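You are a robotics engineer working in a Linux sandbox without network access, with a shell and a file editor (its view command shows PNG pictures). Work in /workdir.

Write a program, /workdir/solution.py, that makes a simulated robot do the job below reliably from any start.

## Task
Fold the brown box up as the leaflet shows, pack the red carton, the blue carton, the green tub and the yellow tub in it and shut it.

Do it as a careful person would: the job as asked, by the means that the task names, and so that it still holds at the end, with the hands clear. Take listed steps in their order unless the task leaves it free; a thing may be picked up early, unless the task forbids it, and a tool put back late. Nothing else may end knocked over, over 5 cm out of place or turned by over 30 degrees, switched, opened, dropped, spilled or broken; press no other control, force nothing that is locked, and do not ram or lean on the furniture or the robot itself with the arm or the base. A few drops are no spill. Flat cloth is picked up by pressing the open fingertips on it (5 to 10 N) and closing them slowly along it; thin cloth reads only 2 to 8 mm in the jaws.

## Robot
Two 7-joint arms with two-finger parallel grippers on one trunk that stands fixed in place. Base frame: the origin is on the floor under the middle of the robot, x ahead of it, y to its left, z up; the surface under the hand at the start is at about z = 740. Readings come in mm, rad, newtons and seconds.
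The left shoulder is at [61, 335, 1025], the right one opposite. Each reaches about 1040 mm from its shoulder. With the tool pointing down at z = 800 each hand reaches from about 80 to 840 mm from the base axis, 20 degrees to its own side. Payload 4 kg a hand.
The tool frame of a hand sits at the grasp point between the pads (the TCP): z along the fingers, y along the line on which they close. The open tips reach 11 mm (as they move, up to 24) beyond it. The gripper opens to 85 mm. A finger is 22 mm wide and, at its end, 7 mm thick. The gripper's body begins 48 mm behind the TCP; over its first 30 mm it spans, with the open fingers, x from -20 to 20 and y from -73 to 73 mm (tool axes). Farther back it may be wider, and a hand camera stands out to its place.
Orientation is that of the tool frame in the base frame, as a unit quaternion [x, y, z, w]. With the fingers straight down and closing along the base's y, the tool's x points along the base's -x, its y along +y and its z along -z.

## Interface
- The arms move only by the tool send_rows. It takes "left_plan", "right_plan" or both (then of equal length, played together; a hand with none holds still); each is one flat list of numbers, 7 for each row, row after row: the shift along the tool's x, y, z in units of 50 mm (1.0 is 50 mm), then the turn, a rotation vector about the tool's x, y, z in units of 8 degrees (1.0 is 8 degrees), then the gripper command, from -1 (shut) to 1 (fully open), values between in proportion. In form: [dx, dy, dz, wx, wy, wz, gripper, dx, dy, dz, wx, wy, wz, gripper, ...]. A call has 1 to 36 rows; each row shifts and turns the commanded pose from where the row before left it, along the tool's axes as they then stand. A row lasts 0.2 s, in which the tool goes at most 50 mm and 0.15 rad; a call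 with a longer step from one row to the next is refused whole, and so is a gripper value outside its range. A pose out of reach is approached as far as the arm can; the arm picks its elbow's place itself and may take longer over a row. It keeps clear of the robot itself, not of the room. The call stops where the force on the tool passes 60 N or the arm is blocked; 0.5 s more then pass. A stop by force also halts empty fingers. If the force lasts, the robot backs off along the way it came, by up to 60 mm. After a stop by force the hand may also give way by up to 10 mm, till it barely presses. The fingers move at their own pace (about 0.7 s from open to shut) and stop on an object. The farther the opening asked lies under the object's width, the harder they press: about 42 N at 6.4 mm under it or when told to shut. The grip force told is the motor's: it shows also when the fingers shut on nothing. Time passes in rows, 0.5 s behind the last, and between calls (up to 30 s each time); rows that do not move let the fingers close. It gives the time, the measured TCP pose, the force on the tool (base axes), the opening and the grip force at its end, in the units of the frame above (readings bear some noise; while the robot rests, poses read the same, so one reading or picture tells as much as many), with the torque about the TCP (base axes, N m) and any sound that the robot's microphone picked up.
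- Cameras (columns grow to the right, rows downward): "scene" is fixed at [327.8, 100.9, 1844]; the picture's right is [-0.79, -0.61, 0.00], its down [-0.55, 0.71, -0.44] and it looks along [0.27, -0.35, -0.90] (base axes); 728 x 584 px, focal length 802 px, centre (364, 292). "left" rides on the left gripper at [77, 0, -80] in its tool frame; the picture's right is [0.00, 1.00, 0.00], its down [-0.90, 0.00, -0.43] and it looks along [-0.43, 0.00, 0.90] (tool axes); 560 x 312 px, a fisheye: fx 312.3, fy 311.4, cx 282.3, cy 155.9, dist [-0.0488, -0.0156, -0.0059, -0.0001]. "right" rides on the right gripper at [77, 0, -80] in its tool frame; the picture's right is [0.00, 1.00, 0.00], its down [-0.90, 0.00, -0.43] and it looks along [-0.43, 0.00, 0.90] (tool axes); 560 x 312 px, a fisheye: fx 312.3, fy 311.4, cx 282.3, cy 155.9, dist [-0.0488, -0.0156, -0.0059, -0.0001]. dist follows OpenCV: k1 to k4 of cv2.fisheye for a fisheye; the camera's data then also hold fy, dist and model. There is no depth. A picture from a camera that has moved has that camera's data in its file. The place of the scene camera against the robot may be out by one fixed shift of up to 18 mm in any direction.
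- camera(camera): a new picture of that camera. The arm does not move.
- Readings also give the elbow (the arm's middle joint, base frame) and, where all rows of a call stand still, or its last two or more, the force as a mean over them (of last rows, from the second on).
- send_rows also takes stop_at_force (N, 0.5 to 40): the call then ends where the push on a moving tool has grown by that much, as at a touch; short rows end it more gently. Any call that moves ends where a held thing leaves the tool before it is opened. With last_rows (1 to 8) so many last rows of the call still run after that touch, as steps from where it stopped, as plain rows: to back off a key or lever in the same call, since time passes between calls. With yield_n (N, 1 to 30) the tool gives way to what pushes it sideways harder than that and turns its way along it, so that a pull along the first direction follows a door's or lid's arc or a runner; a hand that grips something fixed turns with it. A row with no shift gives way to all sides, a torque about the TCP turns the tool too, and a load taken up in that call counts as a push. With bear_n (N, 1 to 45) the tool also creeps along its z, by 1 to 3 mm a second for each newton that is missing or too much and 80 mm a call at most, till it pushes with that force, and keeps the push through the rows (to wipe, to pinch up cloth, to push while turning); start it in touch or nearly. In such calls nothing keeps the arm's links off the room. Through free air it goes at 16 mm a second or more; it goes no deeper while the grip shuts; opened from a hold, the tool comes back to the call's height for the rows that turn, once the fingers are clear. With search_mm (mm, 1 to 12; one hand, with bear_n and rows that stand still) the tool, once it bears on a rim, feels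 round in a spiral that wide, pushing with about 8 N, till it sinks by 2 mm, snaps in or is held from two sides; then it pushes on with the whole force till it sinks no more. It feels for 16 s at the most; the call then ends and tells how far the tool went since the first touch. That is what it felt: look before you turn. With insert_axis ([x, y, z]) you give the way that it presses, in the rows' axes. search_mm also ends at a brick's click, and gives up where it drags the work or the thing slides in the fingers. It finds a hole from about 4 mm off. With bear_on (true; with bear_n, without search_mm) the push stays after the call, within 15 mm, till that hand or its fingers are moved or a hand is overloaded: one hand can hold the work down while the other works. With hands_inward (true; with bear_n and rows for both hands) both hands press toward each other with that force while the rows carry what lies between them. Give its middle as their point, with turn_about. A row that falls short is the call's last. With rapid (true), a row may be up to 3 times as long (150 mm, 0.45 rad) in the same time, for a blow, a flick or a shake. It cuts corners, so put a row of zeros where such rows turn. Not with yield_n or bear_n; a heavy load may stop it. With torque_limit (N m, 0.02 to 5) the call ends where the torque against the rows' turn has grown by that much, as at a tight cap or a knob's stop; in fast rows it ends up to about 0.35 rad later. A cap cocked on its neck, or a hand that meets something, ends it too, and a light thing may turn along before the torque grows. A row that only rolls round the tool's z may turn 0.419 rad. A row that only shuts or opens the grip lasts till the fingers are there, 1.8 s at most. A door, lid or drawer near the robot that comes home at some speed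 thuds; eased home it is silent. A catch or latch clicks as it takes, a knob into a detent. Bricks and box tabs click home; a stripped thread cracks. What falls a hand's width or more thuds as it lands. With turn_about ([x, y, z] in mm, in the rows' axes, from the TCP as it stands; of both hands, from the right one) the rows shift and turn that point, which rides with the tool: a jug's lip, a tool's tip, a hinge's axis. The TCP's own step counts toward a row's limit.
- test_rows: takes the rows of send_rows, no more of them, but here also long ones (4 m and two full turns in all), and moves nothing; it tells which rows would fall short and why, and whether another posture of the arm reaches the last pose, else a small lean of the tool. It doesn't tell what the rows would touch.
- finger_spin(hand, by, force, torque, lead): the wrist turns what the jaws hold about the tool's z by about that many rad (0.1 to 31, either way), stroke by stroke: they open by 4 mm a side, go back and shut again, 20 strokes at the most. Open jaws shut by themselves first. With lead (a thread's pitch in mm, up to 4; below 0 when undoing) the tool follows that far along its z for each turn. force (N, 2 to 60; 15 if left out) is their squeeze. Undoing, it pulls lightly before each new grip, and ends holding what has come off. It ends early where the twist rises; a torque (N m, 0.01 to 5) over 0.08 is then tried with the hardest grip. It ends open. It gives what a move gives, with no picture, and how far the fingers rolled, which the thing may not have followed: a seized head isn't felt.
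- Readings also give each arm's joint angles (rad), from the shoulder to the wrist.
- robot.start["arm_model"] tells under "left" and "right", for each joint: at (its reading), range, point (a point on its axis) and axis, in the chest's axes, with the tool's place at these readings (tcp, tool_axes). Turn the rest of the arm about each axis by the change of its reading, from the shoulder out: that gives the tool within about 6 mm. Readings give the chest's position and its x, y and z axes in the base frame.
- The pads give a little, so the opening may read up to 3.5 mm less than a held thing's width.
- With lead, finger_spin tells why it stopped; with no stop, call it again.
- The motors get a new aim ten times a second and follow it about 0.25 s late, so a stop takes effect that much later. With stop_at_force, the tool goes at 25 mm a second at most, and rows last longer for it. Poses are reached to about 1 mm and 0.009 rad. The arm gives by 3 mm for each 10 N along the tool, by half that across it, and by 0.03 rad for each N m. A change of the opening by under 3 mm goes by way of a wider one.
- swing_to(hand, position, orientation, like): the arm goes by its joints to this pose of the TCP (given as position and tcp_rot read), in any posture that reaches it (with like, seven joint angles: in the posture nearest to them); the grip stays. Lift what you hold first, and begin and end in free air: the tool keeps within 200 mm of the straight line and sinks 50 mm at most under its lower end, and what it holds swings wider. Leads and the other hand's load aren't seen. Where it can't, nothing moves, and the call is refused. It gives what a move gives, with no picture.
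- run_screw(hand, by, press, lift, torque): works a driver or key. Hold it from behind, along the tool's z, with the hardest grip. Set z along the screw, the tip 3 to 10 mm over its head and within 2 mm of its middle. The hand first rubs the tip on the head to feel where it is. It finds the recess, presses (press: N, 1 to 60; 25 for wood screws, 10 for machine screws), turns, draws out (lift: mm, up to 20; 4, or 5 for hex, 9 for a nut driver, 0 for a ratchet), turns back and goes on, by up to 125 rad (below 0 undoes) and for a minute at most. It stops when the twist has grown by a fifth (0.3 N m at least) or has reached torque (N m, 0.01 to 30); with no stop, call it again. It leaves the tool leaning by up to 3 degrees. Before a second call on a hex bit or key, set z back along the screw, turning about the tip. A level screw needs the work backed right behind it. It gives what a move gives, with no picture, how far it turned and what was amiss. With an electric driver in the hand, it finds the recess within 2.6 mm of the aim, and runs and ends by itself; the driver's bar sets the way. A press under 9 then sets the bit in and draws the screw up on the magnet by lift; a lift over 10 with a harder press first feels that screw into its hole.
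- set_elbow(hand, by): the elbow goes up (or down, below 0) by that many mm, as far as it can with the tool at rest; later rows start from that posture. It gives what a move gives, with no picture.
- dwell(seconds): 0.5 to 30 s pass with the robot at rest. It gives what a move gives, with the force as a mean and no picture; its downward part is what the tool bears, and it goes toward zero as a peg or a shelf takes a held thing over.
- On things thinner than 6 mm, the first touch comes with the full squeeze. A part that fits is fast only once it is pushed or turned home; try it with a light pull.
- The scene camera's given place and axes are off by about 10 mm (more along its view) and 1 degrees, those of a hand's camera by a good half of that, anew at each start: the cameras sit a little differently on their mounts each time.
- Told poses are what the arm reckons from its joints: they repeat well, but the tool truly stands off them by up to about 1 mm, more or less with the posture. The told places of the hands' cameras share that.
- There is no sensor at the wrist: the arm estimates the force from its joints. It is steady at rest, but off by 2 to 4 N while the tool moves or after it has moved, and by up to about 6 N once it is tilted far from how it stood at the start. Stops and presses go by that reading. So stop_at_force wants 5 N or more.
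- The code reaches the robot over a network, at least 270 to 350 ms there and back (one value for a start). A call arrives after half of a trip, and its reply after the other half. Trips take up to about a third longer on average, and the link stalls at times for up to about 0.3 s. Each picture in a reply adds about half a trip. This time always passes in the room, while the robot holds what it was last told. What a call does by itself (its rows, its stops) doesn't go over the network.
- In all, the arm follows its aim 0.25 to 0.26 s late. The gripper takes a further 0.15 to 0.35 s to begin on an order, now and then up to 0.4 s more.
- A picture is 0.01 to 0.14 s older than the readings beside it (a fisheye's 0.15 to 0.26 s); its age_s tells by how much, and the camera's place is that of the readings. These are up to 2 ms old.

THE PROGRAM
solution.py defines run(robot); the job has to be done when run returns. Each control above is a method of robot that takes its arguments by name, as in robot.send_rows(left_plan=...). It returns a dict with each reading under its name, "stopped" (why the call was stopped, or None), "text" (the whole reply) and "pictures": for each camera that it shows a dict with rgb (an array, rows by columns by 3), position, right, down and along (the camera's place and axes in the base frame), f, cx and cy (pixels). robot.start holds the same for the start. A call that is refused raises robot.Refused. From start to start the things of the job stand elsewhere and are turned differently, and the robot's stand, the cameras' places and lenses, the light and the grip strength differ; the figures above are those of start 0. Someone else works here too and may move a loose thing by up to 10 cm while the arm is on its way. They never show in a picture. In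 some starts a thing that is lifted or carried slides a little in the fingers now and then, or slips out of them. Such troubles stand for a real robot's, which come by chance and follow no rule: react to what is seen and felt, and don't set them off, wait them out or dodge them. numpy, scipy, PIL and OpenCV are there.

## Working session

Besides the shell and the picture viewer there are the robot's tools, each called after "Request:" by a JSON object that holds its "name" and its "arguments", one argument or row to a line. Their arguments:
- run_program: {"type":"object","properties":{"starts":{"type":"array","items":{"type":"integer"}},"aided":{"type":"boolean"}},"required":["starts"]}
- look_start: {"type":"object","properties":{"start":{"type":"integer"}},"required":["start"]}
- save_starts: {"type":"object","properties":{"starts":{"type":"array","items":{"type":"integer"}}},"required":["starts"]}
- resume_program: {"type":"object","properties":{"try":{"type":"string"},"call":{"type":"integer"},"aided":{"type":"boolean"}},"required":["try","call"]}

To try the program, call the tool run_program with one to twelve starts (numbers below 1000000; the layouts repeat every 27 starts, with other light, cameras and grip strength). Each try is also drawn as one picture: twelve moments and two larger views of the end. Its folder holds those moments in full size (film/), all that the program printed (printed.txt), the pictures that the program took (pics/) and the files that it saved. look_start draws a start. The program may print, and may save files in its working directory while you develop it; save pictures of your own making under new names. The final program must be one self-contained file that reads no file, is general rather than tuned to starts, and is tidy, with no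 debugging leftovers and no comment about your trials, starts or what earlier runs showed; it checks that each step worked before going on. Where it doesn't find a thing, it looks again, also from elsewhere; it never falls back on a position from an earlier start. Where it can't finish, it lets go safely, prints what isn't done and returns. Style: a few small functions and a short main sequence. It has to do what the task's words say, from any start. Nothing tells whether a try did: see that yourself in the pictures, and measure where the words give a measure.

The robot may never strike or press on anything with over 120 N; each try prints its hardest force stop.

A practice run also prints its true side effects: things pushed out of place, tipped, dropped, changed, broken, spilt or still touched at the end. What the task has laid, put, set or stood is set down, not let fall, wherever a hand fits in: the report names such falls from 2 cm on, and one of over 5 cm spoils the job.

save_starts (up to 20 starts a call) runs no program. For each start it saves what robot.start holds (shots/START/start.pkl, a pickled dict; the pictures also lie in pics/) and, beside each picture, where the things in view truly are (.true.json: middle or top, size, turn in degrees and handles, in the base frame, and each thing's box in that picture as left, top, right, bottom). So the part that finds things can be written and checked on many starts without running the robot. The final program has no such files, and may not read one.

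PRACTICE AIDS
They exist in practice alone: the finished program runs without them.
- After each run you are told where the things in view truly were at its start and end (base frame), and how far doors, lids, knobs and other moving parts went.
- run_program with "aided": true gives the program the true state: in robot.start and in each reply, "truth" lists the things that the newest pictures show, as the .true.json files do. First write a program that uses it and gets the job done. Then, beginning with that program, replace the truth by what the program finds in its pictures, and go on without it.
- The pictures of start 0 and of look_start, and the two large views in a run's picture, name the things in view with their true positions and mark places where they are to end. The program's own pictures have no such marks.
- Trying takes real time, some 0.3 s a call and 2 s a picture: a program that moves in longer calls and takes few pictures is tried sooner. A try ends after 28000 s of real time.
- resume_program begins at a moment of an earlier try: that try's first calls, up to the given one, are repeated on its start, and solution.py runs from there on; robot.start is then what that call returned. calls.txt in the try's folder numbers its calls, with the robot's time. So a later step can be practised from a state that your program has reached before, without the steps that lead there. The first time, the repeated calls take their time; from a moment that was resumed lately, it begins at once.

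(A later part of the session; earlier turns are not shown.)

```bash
    job.arms.move({hand: [arc(-65, 12, 20)] + [arc(a, 12, 12) for a in (-40, -15, 10, 35, 60, 85)]
                         + [at(89, 55, 15, 9)] * 2 + [at(89, 55, 15, 9, 21 if end > 0 else 24)] * 2})
    job.arms.call("dwell", seconds=0.5)
    job.arms.move({hand: [at(89, 55, 15)] * 2 + [at(89, 80, 15, 10), at(89, 102, 15, 12), at(89, 102, 70)]})


def fold_ears(job, hand):
    s = SIDE[hand]
    hold(job, OTHER[hand], *((-45, 0) if s > 0 else (25, 45)), 42)
    ears = {f"{hand} back ear": 1, f"{hand} front ear": -1}
    for count in range(4):
        view = job.look(hand, job.box.at(s * 80, 0, 30), 260)
        if count:
            job.box = job.box.but({name: ear_bend(view, job.box, name)[0] for name in ears})
        measure(job, view)
        loose = [name for name in ears if job.box[name] < 68]
        if not loose:
            job.box = job.box.but({f"{hand} side": 90.5})
            return
        for name in loose:
            sweep_ear(job, hand, ears[name])
    raise Snag("an ear does not stay in")


def raise_front(job):
    """Lifts the front wall by the left edge of its inner part, far enough for a finger to get under it."""
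    hold(job, "right", 25, 45, 42)
    for count in range(4):
        measure(job, job.look("left", job.box.at(-50, -70, 10), 300), "front")
        box = job.box
        if box["front"] > 30:
            return
        rotation = axes(-Z, box.way(-1, 0, 0))

        def at(u, angle, step, up=0):
            return fingertip(box.at(-u - 11, -81.5 - 84 * cos(angle), up - 1 + 84 * sin(angle)), rotation, 0, step)

        job.arms.travel("left", at(98, 0, 46, 90))
        job.arms.move({"left": [at(98, 0, 40, 9), at(98, 0, 4)] + [at(82, 0, 4)] * 3
                               + [at(82, a, 6) for a in (8, 16, 24, 35, 45, 60, 75)] + [at(82, 90, 6)] * 12
                               + [at(82, 60, 10), at(105, 60, 10), at(115, 60, 46, 50)]})
        job.box = box.but({"front": 43})
    raise Snag("the front wall does not stay up")


def roll_inner_wall(job):
    """Pushes the front wall up with the left finger, rolls its inner part over the ears and ends on the floor."""
    box = job.box

    def at(v, w, lean, step=8):
        rotation = axes(box.way(sin(10), cos(10) * sin(lean), -cos(10) * cos(lean)), box.way(-1, 0, 0))
        return fingertip(box.at(-45, v, w) + 7 * rotation[:, 2], rotation, 0, step)

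    def arc(centre, r, angle, lean):
        return at(centre[0] + r * sin(angle) - 8.5 * cos(angle), centre[1] + r * cos(angle) + 8.5 * sin(angle), lean)

    foot, top, inner = (-81.5, 1.5), (-81.5, 46.5), (-74.5, 46.5)
    first = arc(foot, 92, -62, 25)
    job.arms.travel("left", first._replace(position=first.position + box.way(0, -20, 75), step=46))
    job.arms.move({"left": [first._replace(position=first.position + box.way(0, -15, 0), step=30)]
                           + [arc(foot, *p, 25) for p in ((87, -50), (84, -35), (81, -20), (80, 0))]
                           + [arc(top, *p) for p in ((35, 20, 25), (36, 40, 20), (38, 60, 15), (40, 80, 10))]
                           + [arc(inner, *p) for p in ((34, 100, 0), (35, 120, -5), (36, 140, -15))]
                           + [at(-51, 17, -20, 5)] * 3 + [at(-53, 9, -20, 5)] * 3})
    job.arms.bear("left", 30)


def pinch_wall(job):
    """Squeezes the inner wall against the front wall with the right hand."""
    box = job.box
    rotation = axes(box.way(-sin(8), 0, -cos(8)), box.way(1, 0, 0))

    def at(v, w, width, step):
        return Stop(box.at(40, v, w) - 24 * rotation[:, 2], rotation, width, step)

    job.arms.travel("right", at(-76, 90, 66, 46))
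    job.arms.move({"right": [at(-76, 30, 66, 20), at(-76, 7, 66, 8)]
                            + [at(-76, 7, width, 8) for width in (40, 28, 16, 0) for _ in range(3)]
                            + [at(-77, 3, 0, 2)] * 3})
    job.arms.move({"right": [at(-78, 7, 40, 8)] * 4 + [at(-78, 90, 40, 20)]}, loaded=True)


def press_down(job, hand, u, v, w):
    """Pushes on something about as high as the box with the shut fingers, which aim for height w."""
    box = job.box
    rotation = axes(-Z, box.way(SIDE[hand], 0, 0))
    way = [fingertip(box.at(u, v, height), rotation, 0, step)
           for height, step in [(100, 46), (62, 20)] + [(w, 3)] * 4 + [(56, 6), (100, 46)]]
    job.arms.travel(hand, way[0])
    job.arms.move({hand: way})


def lock_front(job):
    """Rolls the front wall over the ears and presses its two tabs into their slots."""
    arms = job.arms
    hold(job, "right", 25, 45, 42)
    measure(job, job.look("left", job.box.at(-50, -70, 10), 300), "front")
    if job.box["front"] < 80:
        arms.clicks = 0
        roll_inner_wall(job)
        job.holding = None
        lift_off(job, "right")
        pinch_wall(job)
        rest(job, "right")
        lift_off(job, "left")
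        job.box = job.box.but({"front": 90, "top": 90, "inner": 90})
    let_go(job)
    for u in (-20, 50, -53):
        measure(job, job.look("left", job.box.at(-40, -20, 10), 300), "front")
        if job.box["front"] < 80:
            raise Snag("the front wall sprang open")
        press_down(job, "left", u, -78, 30)
        if arms.clicks >= 2:
            return
    raise Snag("the tabs were not heard to click home")


def fold_wing(job, hand):
    s, name = SIDE[hand], f"{hand} wing"
    hold(job, OTHER[hand], -s * 35, 205, 32)
    for _ in range(4):
        measure(job, job.look(hand, job.box.at(s * 100, 190, 0), 250), name)
        if job.box[name] > 90:
            return
        crease(job, hand, name, 215, 36.5, 175, 6, 24)
        job.box = job.box.but({name: 100})
    raise Snag(f"the {name} does not stay up")


def fold_flap(job):
    """The flap is bent only part of the way, so that its spring holds the lid shut later."""
    hold(job, "left", -35, 205, 32)
    for _ in range(4):
        measure(job, job.look("right", job.box.at(70, 250, 0), 240), "flap")
        if job.box["flap"] > 32:
            return
        crease(job, "right", "flap", 20, 37.5, 100, 0, 8)
        job.box = job.box.but({"flap": 47})
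    raise Snag("the flap does not stay up")


def raise_back(job):
    """Takes the lid by its flap and stands the back wall up; it springs back part of the way."""
    hold(job, "left", -25, -25, 30)
    measure(job, job.look("right", job.box.at(50, 170, 20), 340), "back")
    box = job.box

    def at(angle, width, step, out=0, far=0):
        way = 100 + 0.42 * angle * min(1, angle / 80)
        flap = vec(0, cos(way), sin(way))
        fold = vec(30, 81.5 + far, 1.5) + (198 - min(angle, 2)) * vec(0, cos(angle), sin(angle))
        rotation = axes(box.way(*(-flap * cos(15) - X * sin(15))), box.way(1, 0, 0))
        return Stop(box.at(*(fold + (32 + out) * flap)), rotation, width, step)

    if box["back"] < 20:
        job.arms.travel("right", at(0, 68, 46, 70, 13))
        job.arms.move({"right": [at(0, 68, 14, 0, 13), at(0, 68, 6)] + [at(0, 0, 6)] * 2})
        if not 0.5 < job.arms.opening("right") < 7:
            raise Snag("the flap is not in the fingers")
        job.arms.move({"right": [at(a, 0, 20) for a in [10, 20, 30, 45, 60, 75, 85] + [93] * 20 + [80, 65, 52, 44]]
                                + [at(44, 60, 20)] * 2 + [at(44, 60, 20, 70)]})
        job.box = box.but({"back": 35, "lid": 5, "flap": 55})
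    let_go(job)
    survey(job, "back", "lid")
    if job.box["back"] + job.box["lid"] < 25:
        raise Snag("the lid does not stay up")


# ---------------------------------------------------------------- packing

def is_packed(job, view, name):
    item = spot_item(view, name, job.edge, TABLE + 3)
    if not item:
        return False
    job.items[name] = item
    reach = np.abs(job.box.local(item_points(name, item.centre, item.yaw)) - vec(0, 4, 0)).max(0)
    return item.miss < 5 and reach[0] < 86 and reach[1] < 72


def look_into_box(job):
    view = job.look("right", job.box.at(0, 0, 30), 330)
    measure(job, view)
    return view


def pack(job, name):
    if is_packed(job, look_into_box(job), name):
        return
    item = close_look(job, name)
    box, (u, v) = job.box, SLOTS[name]
    over = [box.at(165, v, 41), box.at(150, v, 54), box.at(u, v, 54)]
    carry(job, item, pick_up(job, item, False), box.at(u, v, 3), box.way(*(X if "carton" in name else Y)),
          over[2 * (box.local(item.centre)[0] < 100):])
    if not is_packed(job, look_into_box(job), name):
        raise Snag(f"the {name} does not lie in its place")


# ---------------------------------------------------------------- shutting

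def lid_point(slope, r):
    """The v and w of the lid's outer face, r from its hinge, when it has swung up and over by slope degrees."""
    back = np.interp(slope, [0, 40, 77, 108], [0, 35, 67, 90])
    return vec(81.5 + 45 * cos(back) + r * cos(slope) + 1.5 * sin(slope),
               1.5 + 45 * sin(back) + r * sin(slope) - 1.5 * cos(slope))


def jaws(box, v, w, tilt, step, width=64):
    """The open right hand across the lid's front fold; v and w are those of its rear fingertip."""
    rotation = axes(box.way(-sin(14), cos(14) * sin(tilt), -cos(14) * cos(tilt)), box.way(1, 0, 0))
    return fingertip(box.at(14, v, w + 2.5) - 32 * rotation[:, 1] * np.sign(rotation[:, 1] @ box.way(0, 1, 0)),
                     rotation, width, step)


def backstop(box, end, u, v, w, step=46):
    """The shut left hand with its flat side toward the box; end is -1 in front of the box and 1 behind it."""
    lean = 22 if end < 0 else 0
    rotation = axes(box.way(sin(28), cos(28) * sin(lean), -cos(28) * cos(lean)), box.way(0, end, 0))
    return fingertip(box.at(u, v, w) + 11 * rotation[:, 0], rotation, 0, step)


def lower_lid(job):
    """Draws the lid over with the right hand's rear finger while the left keeps the box from sliding forward."""
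    arms, box = job.arms, job.box
    arms.swing("left", backstop(box, -1, -150, -110, 170))
    arms.move({"left": [backstop(box, -1, -30, -115, 70), backstop(box, -1, -18, -97, 24, 25),
                        backstop(box, -1, -18, -84, 24, 4)]})
    slope = box["back"] + box["lid"]
    rotation, shift = box.frames()["lid"]
    _, v, w = box.local(rotation @ vec(0, 279.5, 0) + shift)
    arms.travel("right", jaws(box, v + 16, w + 60, 8, 46))
    way = [jaws(box, v + 16, w - 16, 8, 15)]
    for angle in np.linspace(slope + 6, 162, 14):
        v, w = lid_point(angle, 153) - (0, 18) if angle < 90 else lid_point(angle, np.interp(angle, [90, 162], [135, 131]))
        way.append(jaws(box, v, w, np.interp(angle, [70, 130], [8, 0]), 12))
    arms.move({"right": way})


def tuck_flap(job):
    """With the left hand behind the box, the right hand's front finger folds the flap in as the lid goes down."""
    arms, box = job.arms, job.box
    arms.move({"left": [backstop(box, -1, -18, -100, 24, 6), backstop(box, -1, -90, -125, 40, 30),
                        backstop(box, -1, -230, -110, 130)]})
    arms.travel("left", backstop(box, 1, -230, 100, 130))
    arms.move({"left": [backstop(box, 1, -40, 125, 70), backstop(box, 1, 12, 102, 28, 25), backstop(box, 1, 12, 84, 28, 4)]})
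    ways = {"left": [], "right": []}
    for slope, ahead, tilt, squeeze in ((162, 28, 0, 0), (161, 18, 2, 3), (160, 8, 5, 7), (160, 0, 8, 10), (160, 0, 8, 10),
                                        (164, 0, 8, 10), (168, 0, 7, 9), (172, 0, 4, 4), (177, 5, 0, 0)):
        v = lid_point(slope, 153)[0] - 1.5 - ahead + 64
        w = lid_point(slope, (81.5 - v) / -cos(slope))[1]
        ways["right"].append(jaws(box, v + squeeze, w, tilt, 3))
        ways["left"].append(backstop(box, 1, 12, 83 - squeeze, 28, 3))
    arms.move(ways, loaded=True)
    arms.move({"right": [jaws(box, v - 3, w, 0, 3, 72)] * 2 + [jaws(box, v - 3, w + 15, 0, 5, 72), jaws(box, v, 130, 0, 30, 72)],
               "left": [backstop(box, 1, 12, 90, 28, 4)] * 2 + [backstop(box, 1, 12, 102, 35, 8), backstop(box, 1, -60, 120, 130)]},
              loaded=True)


def shut(job):
    survey(job, "back", "lid")
    if job.box["back"] + job.box["lid"] < 160:
        lower_lid(job)
        tuck_flap(job)
        job.box = job.box.but({"back": 88, "lid": 88, "flap": 88})
    rest(job, "left")
    measure(job, job.look("right", job.box.at(0, 0, 45), 300), "lid", reach=24)
    if job.box["lid"] < 76:
        raise Snag("the lid sprang open")
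    press_down(job, "right", 0, -50, 44)


# ---------------------------------------------------------------- the job

def fold_pack_and_shut(job):
    stand_back(job)
    attempt(job, take_stock)
    for name in SLOTS:
        if name not in job.items or in_the_way(job, job.items[name]):
            attempt(job, put_aside, name)
    attempt(job, place_blank)
    attempt(job, calibrate, "left")
    for step, *arguments in ((fold_side, "left"), (fold_side, "right"), (fold_ears, "right"), (fold_ears, "left"),
                             (raise_front,), (lock_front,), (fold_wing, "right"), (fold_flap,), (fold_wing, "left"),
                             (raise_back,), *((pack, name) for name in SLOTS), (shut,)):
        attempt(job, step, *arguments)


def run(robot):
    job = Job(robot)
    try:
        fold_pack_and_shut(job)
        print("The box is folded, packed and shut.")
    except Snag as snag:
        print(f"Not finished: {snag}; the steps after it are not done.")
    stand_back(job)
EOF
python - <<'EOF'
s=open('p1.py').read()
s=s.replace('''def find_blank(views, shape):
    """Searches the table for the parts of the box that lie flat; shape tells which those are."""''','''def find_blank(views):
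    """Searches the whole table for the flat blank."""''')
s=s.replace('''points = shape.but({"x": 0, "y": 0, "yaw": yaw}).rims()[0]''','''points = Box(0, 0, yaw).rims()[0]''')
s=s.replace('''    return shape.but(dict(zip(("x", "y", "yaw"), best[1:])))
''','''    return Box(*best[1:])


def chase(views, box):
    """Shifts and turns the box, in ever smaller steps, until it covers the most card."""
    best = overlap(views, box)
    for step in (32, 16, 8, 4):
        for _ in range(12):
            moves = [box.but({name: box[name] + k * size}) for k in (-1, 1)
                     for name, size in (("x", step), ("y", step), ("yaw", step / 3))]
            scores = [overlap(views, moved) for moved in moves]
            if max(scores) <= best:
                break
            best, box = max(scores), moves[np.argmax(scores)]
    return box
''')
open('p1.py','w').write(s)
EOF
cd ../dev; sed -i 's/find_blank(\[v\],Box(0,0,0))/find_blank([v])/' t1.py
cat > t4.py <<'EOF'
import sys,pickle,time,json; sys.path.insert(0,'/workdir/src')
from p1 import *
from geo import loadpic
np.set_printoptions(precision=2,suppress=True)
def pic(r,n):
    c=loadpic(f'/workdir/runs/{r}_start0/pics/{n}.png'); return {k:(np.array(v) if isinstance(v,list) else v) for k,v in c.items()}
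def draw(v,b,extra=None):
    im=np.clip(v.picture['rgb'][:,:,::-1]*1.3,0,255).astype(np.uint8); im=cv2.resize(im,None,fx=1.5,fy=1.5,interpolation=cv2.INTER_CUBIC)
    _,f=silhouette(v,b)
    for poly in np.split(f.mean(0),RIM_SPLITS): cv2.polylines(im,[((poly+.5)*1.5*8-4).astype(np.int32)],True,(255,255,0),1,cv2.LINE_AA,3)
    for p in outline_edges(v,b,4)[2]: cv2.circle(im,tuple(((p+.5)*1.5).astype(int)),1,(0,0,255),-1)
    return im
if __name__=='__main__':
  cams={'left':Camera(),'right':Camera()}
  L={'left side':95,'left front ear':-44,'left back ear':-44}; R={k.replace('left','right'):v for k,v in L.items()}
  R2={'right side':90,'right front ear':84,'right back ear':84}; L2={'left side':91,'left front ear':87,'left back ear':87}
  cases=[('042_left',Box(521,-191,-85)),('054_left',Box(521,-191,-85,**L)),('063_right',Box(523,-192,-85,**L)),('074_right',Box(523,-192,-85,**L,**R)),('084_right',Box(523,-192,-85,**L,**R2)),('102_left',Box(521,-196,-85,**L2,**R2)),('109_left',Box(521,-198,-84,**L2,**R2,front=43)),('097_left',Box(520,-197,-85,**{**L2,'left front ear':-44},**R2))]
  ims=[]
  for n,b in cases:
    c=cams[n.split('_')[1]]; v=View(c,pic('029',n))
    if n in('042_left','063_right'):
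        b2,q=fit_box([v],b,cameras=[c]); print('mount',c.mount)
    else: b2,q=fit_box([v],b,[k for k in b.state if 'side' in k and b[k] and k[0]==n[4]])
    print(n,round(q,2),{k:round(x,1) for k,x in b2.state.items() if abs(x-b[k])>0.01},[ (k,)+tuple(np.round(ear_bend(v,b2,k),2)) for k in PANELS if 'ear' in k and k[0]==n[4]],c.tint); ims.append(draw(v,b2))
  cv2.imwrite('/workdir/v/a.png',np.vstack([np.hstack(ims[i:i+2]) for i in range(0,8,2)]))
EOF
python t4.py
```

```text
mount [ 0.78  0.99 -1.07 -0.32  0.37  0.02]
042_left 0.99 {'x': np.float64(515.5), 'y': np.float64(-189.2), 'yaw': np.float64(-84.9)} [('left front ear', np.float64(122.0), np.float64(0.07)), ('left back ear', np.float64(100.0), np.float64(0.06))] [0.11 0.03]
054_left 0.96 {'left side': np.float64(95.5), 'x': np.float64(516.6), 'y': np.float64(-192.0), 'yaw': np.float64(-85.3)} [('left front ear', np.float64(-46.0), np.float64(0.14)), ('left back ear', np.float64(-44.0), np.float64(0.27))] [0.11 0.03]
mount [ 0.29  0.41  0.56 -0.21 -0.28 -0.15]
063_right 0.99 {'x': np.float64(524.5), 'y': np.float64(-196.5), 'yaw': np.float64(-85.1)} [('right front ear', np.float64(4.0), np.float64(0.17)), ('right back ear', np.float64(4.0), np.float64(0.18))] [0.16 0.12]
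074_right 0.95 {'right side': np.float64(96.4), 'x': np.float64(524.7), 'y': np.float64(-196.0), 'yaw': np.float64(-84.8)} [('right front ear', np.float64(36.0), np.float64(0.0)), ('right back ear', np.float64(-48.0), np.float64(0.02))] [0.16 0.12]
084_right 0.97 {'x': np.float64(523.5), 'y': np.float64(-190.0), 'yaw': np.float64(-85.2)} [('right front ear', np.float64(86.0), np.float64(0.08)), ('right back ear', np.float64(-60.0), np.float64(0.0))] [0.16 0.12]
102_left 0.93 {'left side': np.float64(90.5), 'x': np.float64(519.4), 'y': np.float64(-191.1), 'yaw': np.float64(-85.1)} [('left front ear', np.float64(88.0), np.float64(0.08)), ('left back ear', np.float64(-60.0), np.float64(0.0))] [0.11 0.03]
109_left 0.98 {'left side': np.float64(119.8), 'x': np.float64(517.0), 'y': np.float64(-198.8), 'yaw': np.float64(-84.1)} [('left front ear', np.float64(-60.0), np.float64(0.0)), ('left back ear', np.float64(58.0), np.float64(0.01))] [0.11 0.03]
097_left 0.92 {'x': np.float64(519.0), 'y': np.float64(-192.5), 'yaw': np.float64(-84.9)} [('left front ear', np.float64(-60.0), np.float64(0.0)), ('left back ear', np.float64(62.0), np.float64(0.01))] [0.11 0.03]
```

View /workdir/v/a.png

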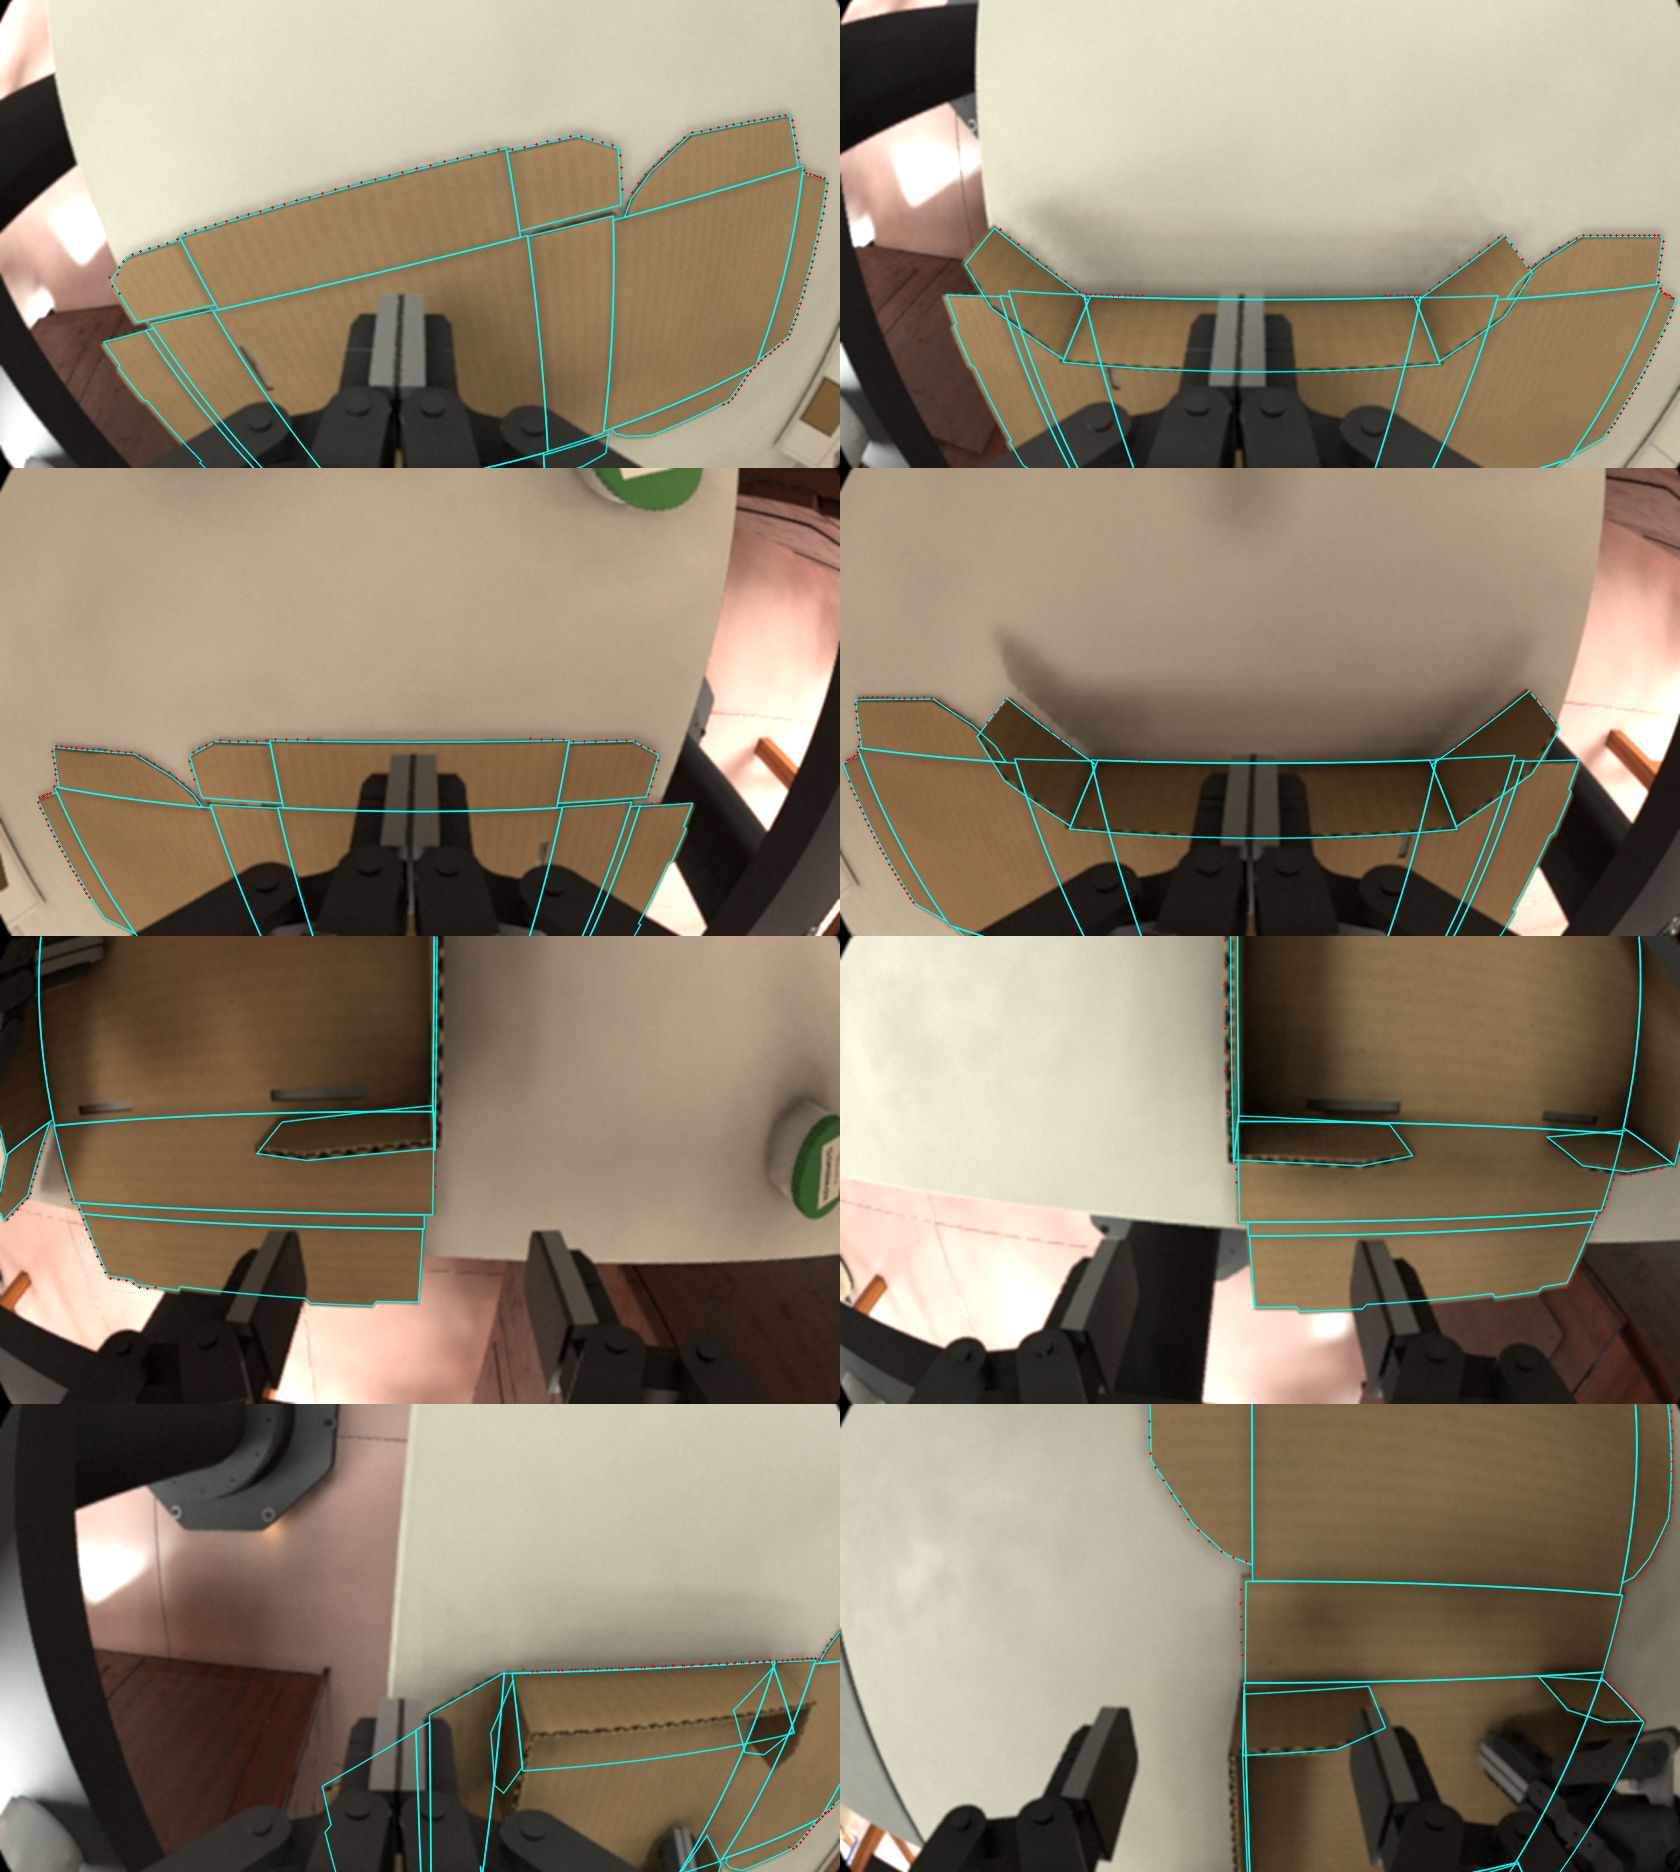

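```bash
cd /workdir; ls; ls src dev; wc -l src/*.py; cat src/p1.py
```

```text
dev
pics
runs
shots
solution.py
src
start0
v
dev:
e1.py
e10.py
e11.py
e12.py
e13.py
e14.py
e15.py
e2.py
e3.py
e4.py
e5.py
e6.py
e7.py
e8.py
e9.py
geo.py
kin.py
lib0.py
ops.py
sheet.py
t1.py
t2.py
t3.py
t4.py

src:
p1.py
p2.py
p3.py
  411 src/p1.py
  286 src/p2.py
  542 src/p3.py
 1239 total
"""Folds a roll-end mailer box, packs two cartons and two tubs in it and shuts it.

Lengths are in mm and angles in degrees. The box frame has its origin on the table under the middle
of the box's floor, with u to the right, v toward the lid and w up.
"""
from collections import namedtuple

import cv2
import numpy as np
from scipy.optimize import least_squares
from scipy.spatial.transform import Rotation

X, Y, Z = np.eye(3)
TABLE = 740.0
SIDE = {"left": -1, "right": 1}
OTHER = {"left": "right", "right": "left"}


class Snag(Exception):
    """A move or a check did not go as planned."""


# ---------------------------------------------------------------- geometry

def vec(*values):
    return np.array(values, float)


def unit(v):
    return v / np.linalg.norm(v)


def sin(angle):
    return np.sin(np.radians(angle))


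def cos(angle):
    return np.cos(np.radians(angle))


def wrap(angle):
    return (angle + 180) % 360 - 180


def bearing(v):
    return np.degrees(np.arctan2(v[1], v[0]))


def level(angle):
    return vec(cos(angle), sin(angle), 0)


def turn(axis, angle):
    return cv2.Rodrigues(axis * np.radians(angle))[0]


def axes(z, x):
    """The rotation whose z axis is z and whose x axis is as near to x as can be."""
    z = unit(z)
    y = unit(np.cross(z, x))
    return np.column_stack([np.cross(y, z), y, z])


# ---------------------------------------------------------------- the box

Panel = namedtuple("Panel", "parent hinge outward rim tangent")


def panel(parent, hinge, outward, corners):
    """A panel of the flat blank, with points along its rim in the card's middle plane."""
    corners = np.array([(u, v, 1.5) for u, v in corners])
    if cv2.contourArea(corners[:, :2].astype(np.float32), True) < 0:
        corners = corners[::-1]
    rim, tangent = [], []
    for a, b in zip(corners, np.roll(corners, -1, 0)):
        count = max(1, round(np.linalg.norm(b - a) / 6))
        rim += [a] + [a + (b - a) * (i + 0.5) / count for i in range(count)]
        tangent += [0 * X] + [unit(b - a)] * count
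    return Panel(parent, vec(*hinge, 1.5), vec(*outward, 0), np.array(rim), np.array(tangent))


def blank_panels():
    def both(half):
        return half + [(-u, v) for u, v in half[::-1]]

    panels = {
        "floor": panel(None, (0, 0), (0, 1), both([(96.5, -81.5), (96.5, 81.5)])),
        "front": panel("floor", (0, -81.5), (0, -1), both([(97, -81.5), (97, -126.5)])),
        "top": panel("front", (0, -126.5), (0, -1), both([(93.5, -126.5), (93.5, -133.5)])),
        "inner": panel("top", (0, -133.5), (0, -1), both(
            [(93, -133.5), (91, -175.5), (71, -175.5), (69, -178.5), (38, -178.5), (36, -175.5)])),
        "back": panel("floor", (0, 81.5), (0, 1), both([(96, 81.5), (95, 126.5)])),
        "lid": panel("back", (0, 126.5), (0, 1), both([(92.5, 126.5), (92.5, 279.5)])),
        "flap": panel("lid", (0, 279.5), (0, 1), both([(87, 279.5), (76, 317)])),
    }
    for hand, s in SIDE.items():
        def add(name, parent, hinge, outward, corners):
            panels[f"{hand} {name}"] = panel(parent, (s * hinge[0], hinge[1]), (s * outward[0], outward[1]),
                                             [(s * u, v) for u, v in corners])

        side = f"{hand} side"
        add("side", "floor", (96.5, 0), (1, 0), [(96.5, -78), (141.5, -78), (141.5, 78), (96.5, 78)])
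        add("front ear", side, (0, -78), (0, -1), [(100, -78), (140, -78), (140, -116), (130, -136), (100, -136)])
        add("back ear", side, (0, 78), (0, 1), [(100, 78), (140, 78), (140, 111), (130, 131), (100, 131)])
        add("wing", "lid", (92.5, 0), (1, 0),
            [(92.5, 133), (102, 137), (114, 149), (129, 174), (129, 259), (92.5, 273)])
    return panels


PANELS = blank_panels()


class Box:
    """Where the box is and how far each of its creases is bent."""

    def __init__(self, x, y, yaw, **bends):
        self.state = {**dict.fromkeys(PANELS, 0.0), **bends, "x": x, "y": y, "yaw": yaw}

    def __getitem__(self, name):
        return self.state[name]

    def but(self, changes):
        return Box(**{**self.state, **changes})

    def way(self, u, v, w):
        return turn(Z, self["yaw"]) @ vec(u, v, w)

    def at(self, u, v, w):
        return vec(self["x"], self["y"], TABLE) + self.way(u, v, w)

    def local(self, point):
        return (point - self.at(0, 0, 0)) @ turn(Z, self["yaw"])

    def frames(self):
        """For each panel, the rotation and shift that take it from the flat blank to its place."""
        frames = {None: (turn(Z, self["yaw"]), self.at(0, 0, 0))}
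        for name, p in PANELS.items():
            rotation, shift = frames[p.parent]
            bent = rotation @ turn(vec(p.outward[1], -p.outward[0], 0), self[name])
            frames[name] = (bent, shift + (rotation - bent) @ p.hinge)
        return frames

    def rims(self):
        """All rim points, their tangents and the normals of their panels."""
        frames = self.frames()
        parts = [(p.rim @ frames[name][0].T + frames[name][1], p.tangent @ frames[name][0].T,
                  np.broadcast_to(frames[name][0][:, 2], p.rim.shape)) for name, p in PANELS.items()]
        return [np.concatenate(part) for part in zip(*parts)]


RIM_OWNER = np.concatenate([[name] * len(p.rim) for name, p in PANELS.items()])
RIM_SPLITS = np.cumsum([len(p.rim) for p in PANELS.values()])[:-1]


# ---------------------------------------------------------------- pictures

SHUT_FINGERS = np.array([(20, 312), (140, 245), (205, 245), (205, 190), (235, 172), (330, 172), (360, 190),
                         (360, 245), (425, 245), (545, 312)])


class Camera:
    """What is learnt about a camera: how it sits on its mount and how the table looks through it."""

    def __init__(self):
        self.mount = np.zeros(6)
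        self.tint = None


class View:
    """One picture, with its colours taken against the table's."""

    def __init__(self, camera, picture):
        self.camera, self.picture = camera, picture
        self.axes = np.column_stack([picture["right"], picture["down"], picture["along"]])
        log = np.log(cv2.GaussianBlur(picture["rgb"].astype(np.float32), (0, 0), 0.7) + 3)
        self.light = log[..., 2]
        self.free = np.ones(self.light.shape, np.uint8)
        if "dist" in picture:
            cv2.fillPoly(self.free, [SHUT_FINGERS], 0)
        tints = np.dstack([log[..., 1] - log[..., 2], log[..., 0] - log[..., 1]])
        bright = np.percentile(self.light, 75)
        if camera.tint is None:
            spots = self.sample(np.dstack([tints, self.light, self.free]), self.project(grid(420, 820, -750, 50)))
            spots = spots[(spots[..., 3] > 0.99) & (spots[..., 2] > bright - 0.25)]
            camera.tint = np.median(spots[:, :2], 0)
        self.yellow, self.red = (tints - camera.tint).transpose(2, 0, 1).astype(np.float32)
        dark = ((self.light < bright - 0.75) & (self.yellow < 0.1)).astype(np.uint8)
        dark = cv2.dilate(cv2.erode(dark, np.ones((7, 7))), np.ones((13, 13)))
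        self.known = (self.free & (1 - dark)).astype(np.float32)
        self.card = np.clip(self.yellow / 0.22, 0, 1) * (self.yellow < 0.6) * (self.red > 0) * (self.red < 0.45)
        self.vote = np.clip(4 * self.card - 2, -1, 1) * self.known

    def project(self, points):
        p, mount = self.picture, self.camera.mount
        seen = ((points - p["position"]) @ self.axes - mount[:3]) @ turn(mount[3:], 1)
        flat, depth = seen[..., :2], seen[..., 2:]
        if "dist" not in p:
            return flat / depth * p["f"] + (p["cx"], p["cy"])
        radius = np.linalg.norm(flat, axis=-1, keepdims=True) + 1e-9
        angle = np.arctan2(radius, depth)
        bent = angle * np.polyval([*p["dist"][::-1], 1], np.minimum(angle, 1.2) ** 2)
        return flat / radius * bent * (p["f"], p["fy"]) + (p["cx"], p["cy"])

    @staticmethod
    def sample(image, pixels):
        return cv2.remap(image.astype(np.float32), pixels.astype(np.float32), None, cv2.INTER_LINEAR)


def grid(x0, x1, y0, y1, z=TABLE, step=4):
    xs, ys = np.meshgrid(np.arange(x0, x1, step), np.arange(y0, y1, step), indexing="ij")
    return np.dstack([xs, ys, np.full(xs.shape, z)]).astype(float)


# ---------------------------------------------------------------- finding the box

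def silhouette(view, box):
    """The box as the view would show it, and the pixels of its rims on both faces of the card."""
    points, _, normals = box.rims()
    faces = view.project(np.stack([points + 1.5 * normals, points - 1.5 * normals]))
    mask = np.zeros(view.light.shape, np.uint8)
    for face in faces:
        for polygon in np.split(np.round(face * 8).astype(np.int32), RIM_SPLITS):
            cv2.fillPoly(mask, [polygon], 1, shift=3)
    return mask, faces


def overlap(views, box):
    return sum(float((view.vote * silhouette(view, box)[0]).sum()) for view in views)


def outline_edges(view, box, reach):
    """Follows the box's outline through the view and seeks the card's edge up to reach pixels from it.

    Gives the rim points that were matched, their face, the edge's pixel and normal, and how many were tried.
    """
    points, tangents, normals = box.rims()
    mask, faces = silhouette(view, box)
    middle = faces.mean(0)
    along = view.project(points + tangents) - middle
    along /= np.linalg.norm(along, axis=1, keepdims=True) + 1e-9
    out = along[:, ::-1] * (1, -1)
    out *= np.sign(((view.project(points + np.cross(tangents, normals)) - middle) * out).sum(1, keepdims=True))
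    upper = ((faces[0] - faces[1]) * out).sum(1) > 0
    pixels = np.where(upper[:, None], faces[0], faces[1])

    def probe(image, offsets, chosen=slice(None), sideways=0):
        return view.sample(image, (pixels + sideways * along)[chosen, None] + out[chosen, None] * offsets[:, None])

    chosen = np.flatnonzero(tangents.any(1) & (probe(mask, vec(2.5, 4, 6)).max(1) < 0.1)
                            & (probe(mask, vec(-2, -4)).min(1) > 0.9) & (probe(view.known, vec(-4, 4)).min(1) > 0.99))
    if not len(chosen):
        return chosen, chosen, pixels[chosen], out[chosen], 0
    offsets = np.arange(-reach - 4, reach + 4.1, 0.5)
    card, light, known = (np.mean([probe(image, offsets, chosen, k) for k in (-1.5, 0, 1.5)], 0)
                          for image in (view.card, np.exp(view.light), view.known))
    count = len(offsets) - 16
    step = sum(card[:, 8 - k:8 - k + count] - card[:, 8 + k:8 + k + count] for k in (4, 6, 8)) / 3
    step *= (known[:, :count] > 0.99) & (known[:, 16:] > 0.99)
    slope = np.abs(light[:, 9:9 + count] - light[:, 7:7 + count]) / light.max(1, keepdims=True)
    score = np.clip(step, 0, 0.7) * (0.05 + slope) * (1 - 0.3 * np.abs(offsets[8:-8]) / reach)
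    best = score.argmax(1)
    weight = score ** 4 * (np.abs(np.arange(count) - best[:, None]) <= 2) + 1e-30
    offset = weight @ offsets[8:-8] / weight.sum(1)
    good = step[np.arange(len(best)), best] > 0.35
    found = chosen[good]
    return found, np.where(upper[found], 1.5, -1.5), pixels[found] + out[found] * offset[good, None], out[found], len(chosen)


def fit_box(views, box, bends=(), cameras=(), reaches=(14, 8, 4, 3)):
    """Lays the box's outline onto the card's edges by moving it, the named bends and the cameras' mounts.

    Gives the box and the share of its visible outline that then lies on an edge.
    """
    names = ["x", "y", "yaw", *bends]
    prior = np.concatenate([[box[name] for name in names]] + [camera.mount for camera in cameras])
    spread = np.concatenate([[6, 6, 3], [10] * len(bends)] + [[3, 3, 3, 0.5, 0.5, 0.5]] * len(cameras))

    def unpack(values):
        for camera, mount in zip(cameras, values[len(names):].reshape(-1, 6)):
            camera.mount = mount
        return box.but(dict(zip(names, values)))

    def misses(values):
        points, _, normals = unpack(values).rims()
        parts = [((view.project(points[i] + face[:, None] * normals[i]) - pixels) * out).sum(1)
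                 for view, (i, face, pixels, out, _) in zip(views, edges)]
        return np.concatenate(parts + [(values - prior) / spread])

    values = prior.copy()
    for reach in reaches:
        edges = [outline_edges(view, unpack(values), reach) for view in views]
        values = least_squares(misses, values, loss="cauchy", f_scale=reach / 4, x_scale=spread, max_nfev=12).x
    hits = (np.abs(misses(values)[:-len(values)]) < 2).sum()
    return unpack(values), hits / max(sum(e[4] for e in edges), 30)


def find_blank(views):
    """Searches the whole table for the flat blank."""
    places = grid(100, 1050, -800, 300)
    votes = sum(view.sample(view.vote, view.project(places)) for view in views)
    best = (-np.inf,)
    for yaw in range(-180, 180, 4):
        points = Box(0, 0, yaw).rims()[0]
        inside = np.zeros((181, 181), np.uint8)
        for polygon in np.split(np.round(points[:, 1::-1] / 4 + 90).astype(np.int32), RIM_SPLITS):
            cv2.fillPoly(inside, [polygon], 1)
        template = 2.0 * inside - cv2.dilate(inside, np.ones((11, 11)))
        scores = cv2.filter2D(np.clip(votes, -1, 1), -1, template, borderType=cv2.BORDER_CONSTANT)
        cell = np.unravel_index(scores.argmax(), scores.shape)
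        best = max(best, (scores[cell], *places[cell][:2], yaw))
    return Box(*best[1:])


def chase(views, box):
    """Shifts and turns the box, in ever smaller steps, until it covers the most card."""
    best = overlap(views, box)
    for step in (32, 16, 8, 4):
        for _ in range(12):
            moves = [box.but({name: box[name] + k * size}) for k in (-1, 1)
                     for name, size in (("x", step), ("y", step), ("yaw", step / 3))]
            scores = [overlap(views, moved) for moved in moves]
            if max(scores) <= best:
                break
            best, box = max(scores), moves[np.argmax(scores)]
    return box


def scan_bend(views, box, name, low=0, high=120):
    """The bend of one crease that best explains the views; of equally good ones, the nearest to the expected."""
    angles = np.arange(low, high + 1, 4.0)
    scores = [overlap(views, box.but({name: a})) - 2 * abs(a - box[name]) for a in angles]
    return angles[np.argmax(scores)]


def ear_bend(view, box, name):
    """An ear stands before card of its own colour, so it is found by the dark flutes of its cut edge."""
    rim, tangent = PANELS[name].rim, PANELS[name].tangent
    upper = (np.abs(rim[:, 0]) > 130) & (np.abs(rim[:, 1]) > 90) & tangent.any(1)
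    angles, scores = np.arange(-60, 125, 2.0), []
    for angle in angles:
        rotation, shift = box.but({name: angle}).frames()[name]
        spots = (rim[upper, None, None] + tangent[upper, None, None] * vec(-2, 0, 2)[:, None, None]
                 + Z * vec(-4, 0, 4)[:, None]).reshape(-1, 3, 3) @ rotation.T + shift
        pixels = view.project(spots)
        light, free = view.sample(view.light, pixels), view.sample(view.free, pixels).min(1)
        scores.append(np.mean(free * np.clip(np.minimum(light[:, 0], light[:, 2]) - light[:, 1], -0.1, 0.4)))
    return angles[np.argmax(scores)], max(scores)


def table_edge(views):
    """The x of the table's near edge."""
    places = grid(180, 520, -600, 40)
    votes = 0
    for view in views:
        plain = (np.abs(view.red) < 0.08) & (np.abs(view.yellow) < 0.1) & (view.known > 0)
        other = (view.card < 0.5) & ~plain
        votes += view.sample((1.0 * plain - 2.0 * other) * view.free, view.project(places)).sum(1)
    return places[np.cumsum(votes).argmin(), 0, 0]


# ---------------------------------------------------------------- finding the things to pack

Item = namedtuple("Item", "name centre yaw miss")
SLOTS = {"red carton": (-40, 31), "blue carton": (40, 31), "green tub": (-43, -28), "yellow tub": (43, -28)}


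def colour_strength(view, name):
    red, yellow = view.red, view.yellow
    lit = view.light + yellow + red > np.percentile(view.light, 75) - 0.9
    return {"red carton": (red - np.abs(yellow)) * lit,
            "blue carton": -yellow - red / 2,
            "green tub": -red + 2 * np.minimum(yellow, 0),
            "yellow tub": yellow - 0.3 - 3 * np.maximum(np.abs(red - 0.1) - 0.2, 0)}[name]


def item_points(name, centre, yaw):
    """Points that span an item's coloured part: a whole carton, or a tub's lid."""
    if "carton" in name:
        points = [(x, y, z) for x in (-35, 0, 35) for y in (-25, 0, 25) for z in (0, 33)]
    else:
        points = [(27 * cos(a), 27 * sin(a), z) for a in range(0, 360, 15) for z in (24, 33)]
    return centre + np.array(points) @ turn(Z, yaw).T


def spot_item(view, name, edge, floor=TABLE):
    """Finds an item on the table in one view, or gives None; miss tells how badly its shape fits, in mm."""
    strength = colour_strength(view, name)
    places = grid(edge + 10, 950, -900, 260, floor + 28, 3)
    amount = cv2.blur(view.sample(np.clip(strength - 0.25, 0, 0.3), view.project(places)), (27, 27))
    if amount.max() < 0.005:
        return None
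    guess = places[np.unravel_index(cv2.blur(amount, (9, 9)).argmax(), amount.shape)]
    middle = view.project(guess)
    scale = np.linalg.norm(view.project(guess + view.axes[:, 0]) - middle)
    pixels = np.indices(strength.shape)[::-1].transpose(1, 2, 0)
    distance = np.linalg.norm(pixels - middle, axis=2) / scale
    mask = (strength > max(0.13, 0.36 * np.percentile(strength[distance < 45], 97))) & (distance < 75)
    _, labels = cv2.connectedComponents(cv2.dilate(mask.astype(np.uint8), np.ones((3, 3))))
    sizes = np.bincount(labels[mask & (distance < 45)], minlength=1)
    pixels = pixels[mask & np.isin(labels, np.flatnonzero(sizes > 0.08 * sizes.sum()))]
    if not len(pixels):
        return None
    ways = np.array([level(a)[:2] for a in range(0, 360, 10)]).T
    extent = (pixels @ ways).max(0)

    def misses(q):
        return ((view.project(item_points(name, vec(q[0], q[1], floor), q[2])) @ ways).max(0) - extent) / scale

    fit = min((least_squares(misses, [*guess[:2], yaw], loss="soft_l1", max_nfev=20)
               for yaw in ((0, 45, 90, 135) if "carton" in name else (0,))), key=lambda f: f.cost)
    return Item(name, vec(*fit.x[:2], floor), fit.x[2], np.sqrt(np.mean(fit.fun ** 2)))
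```

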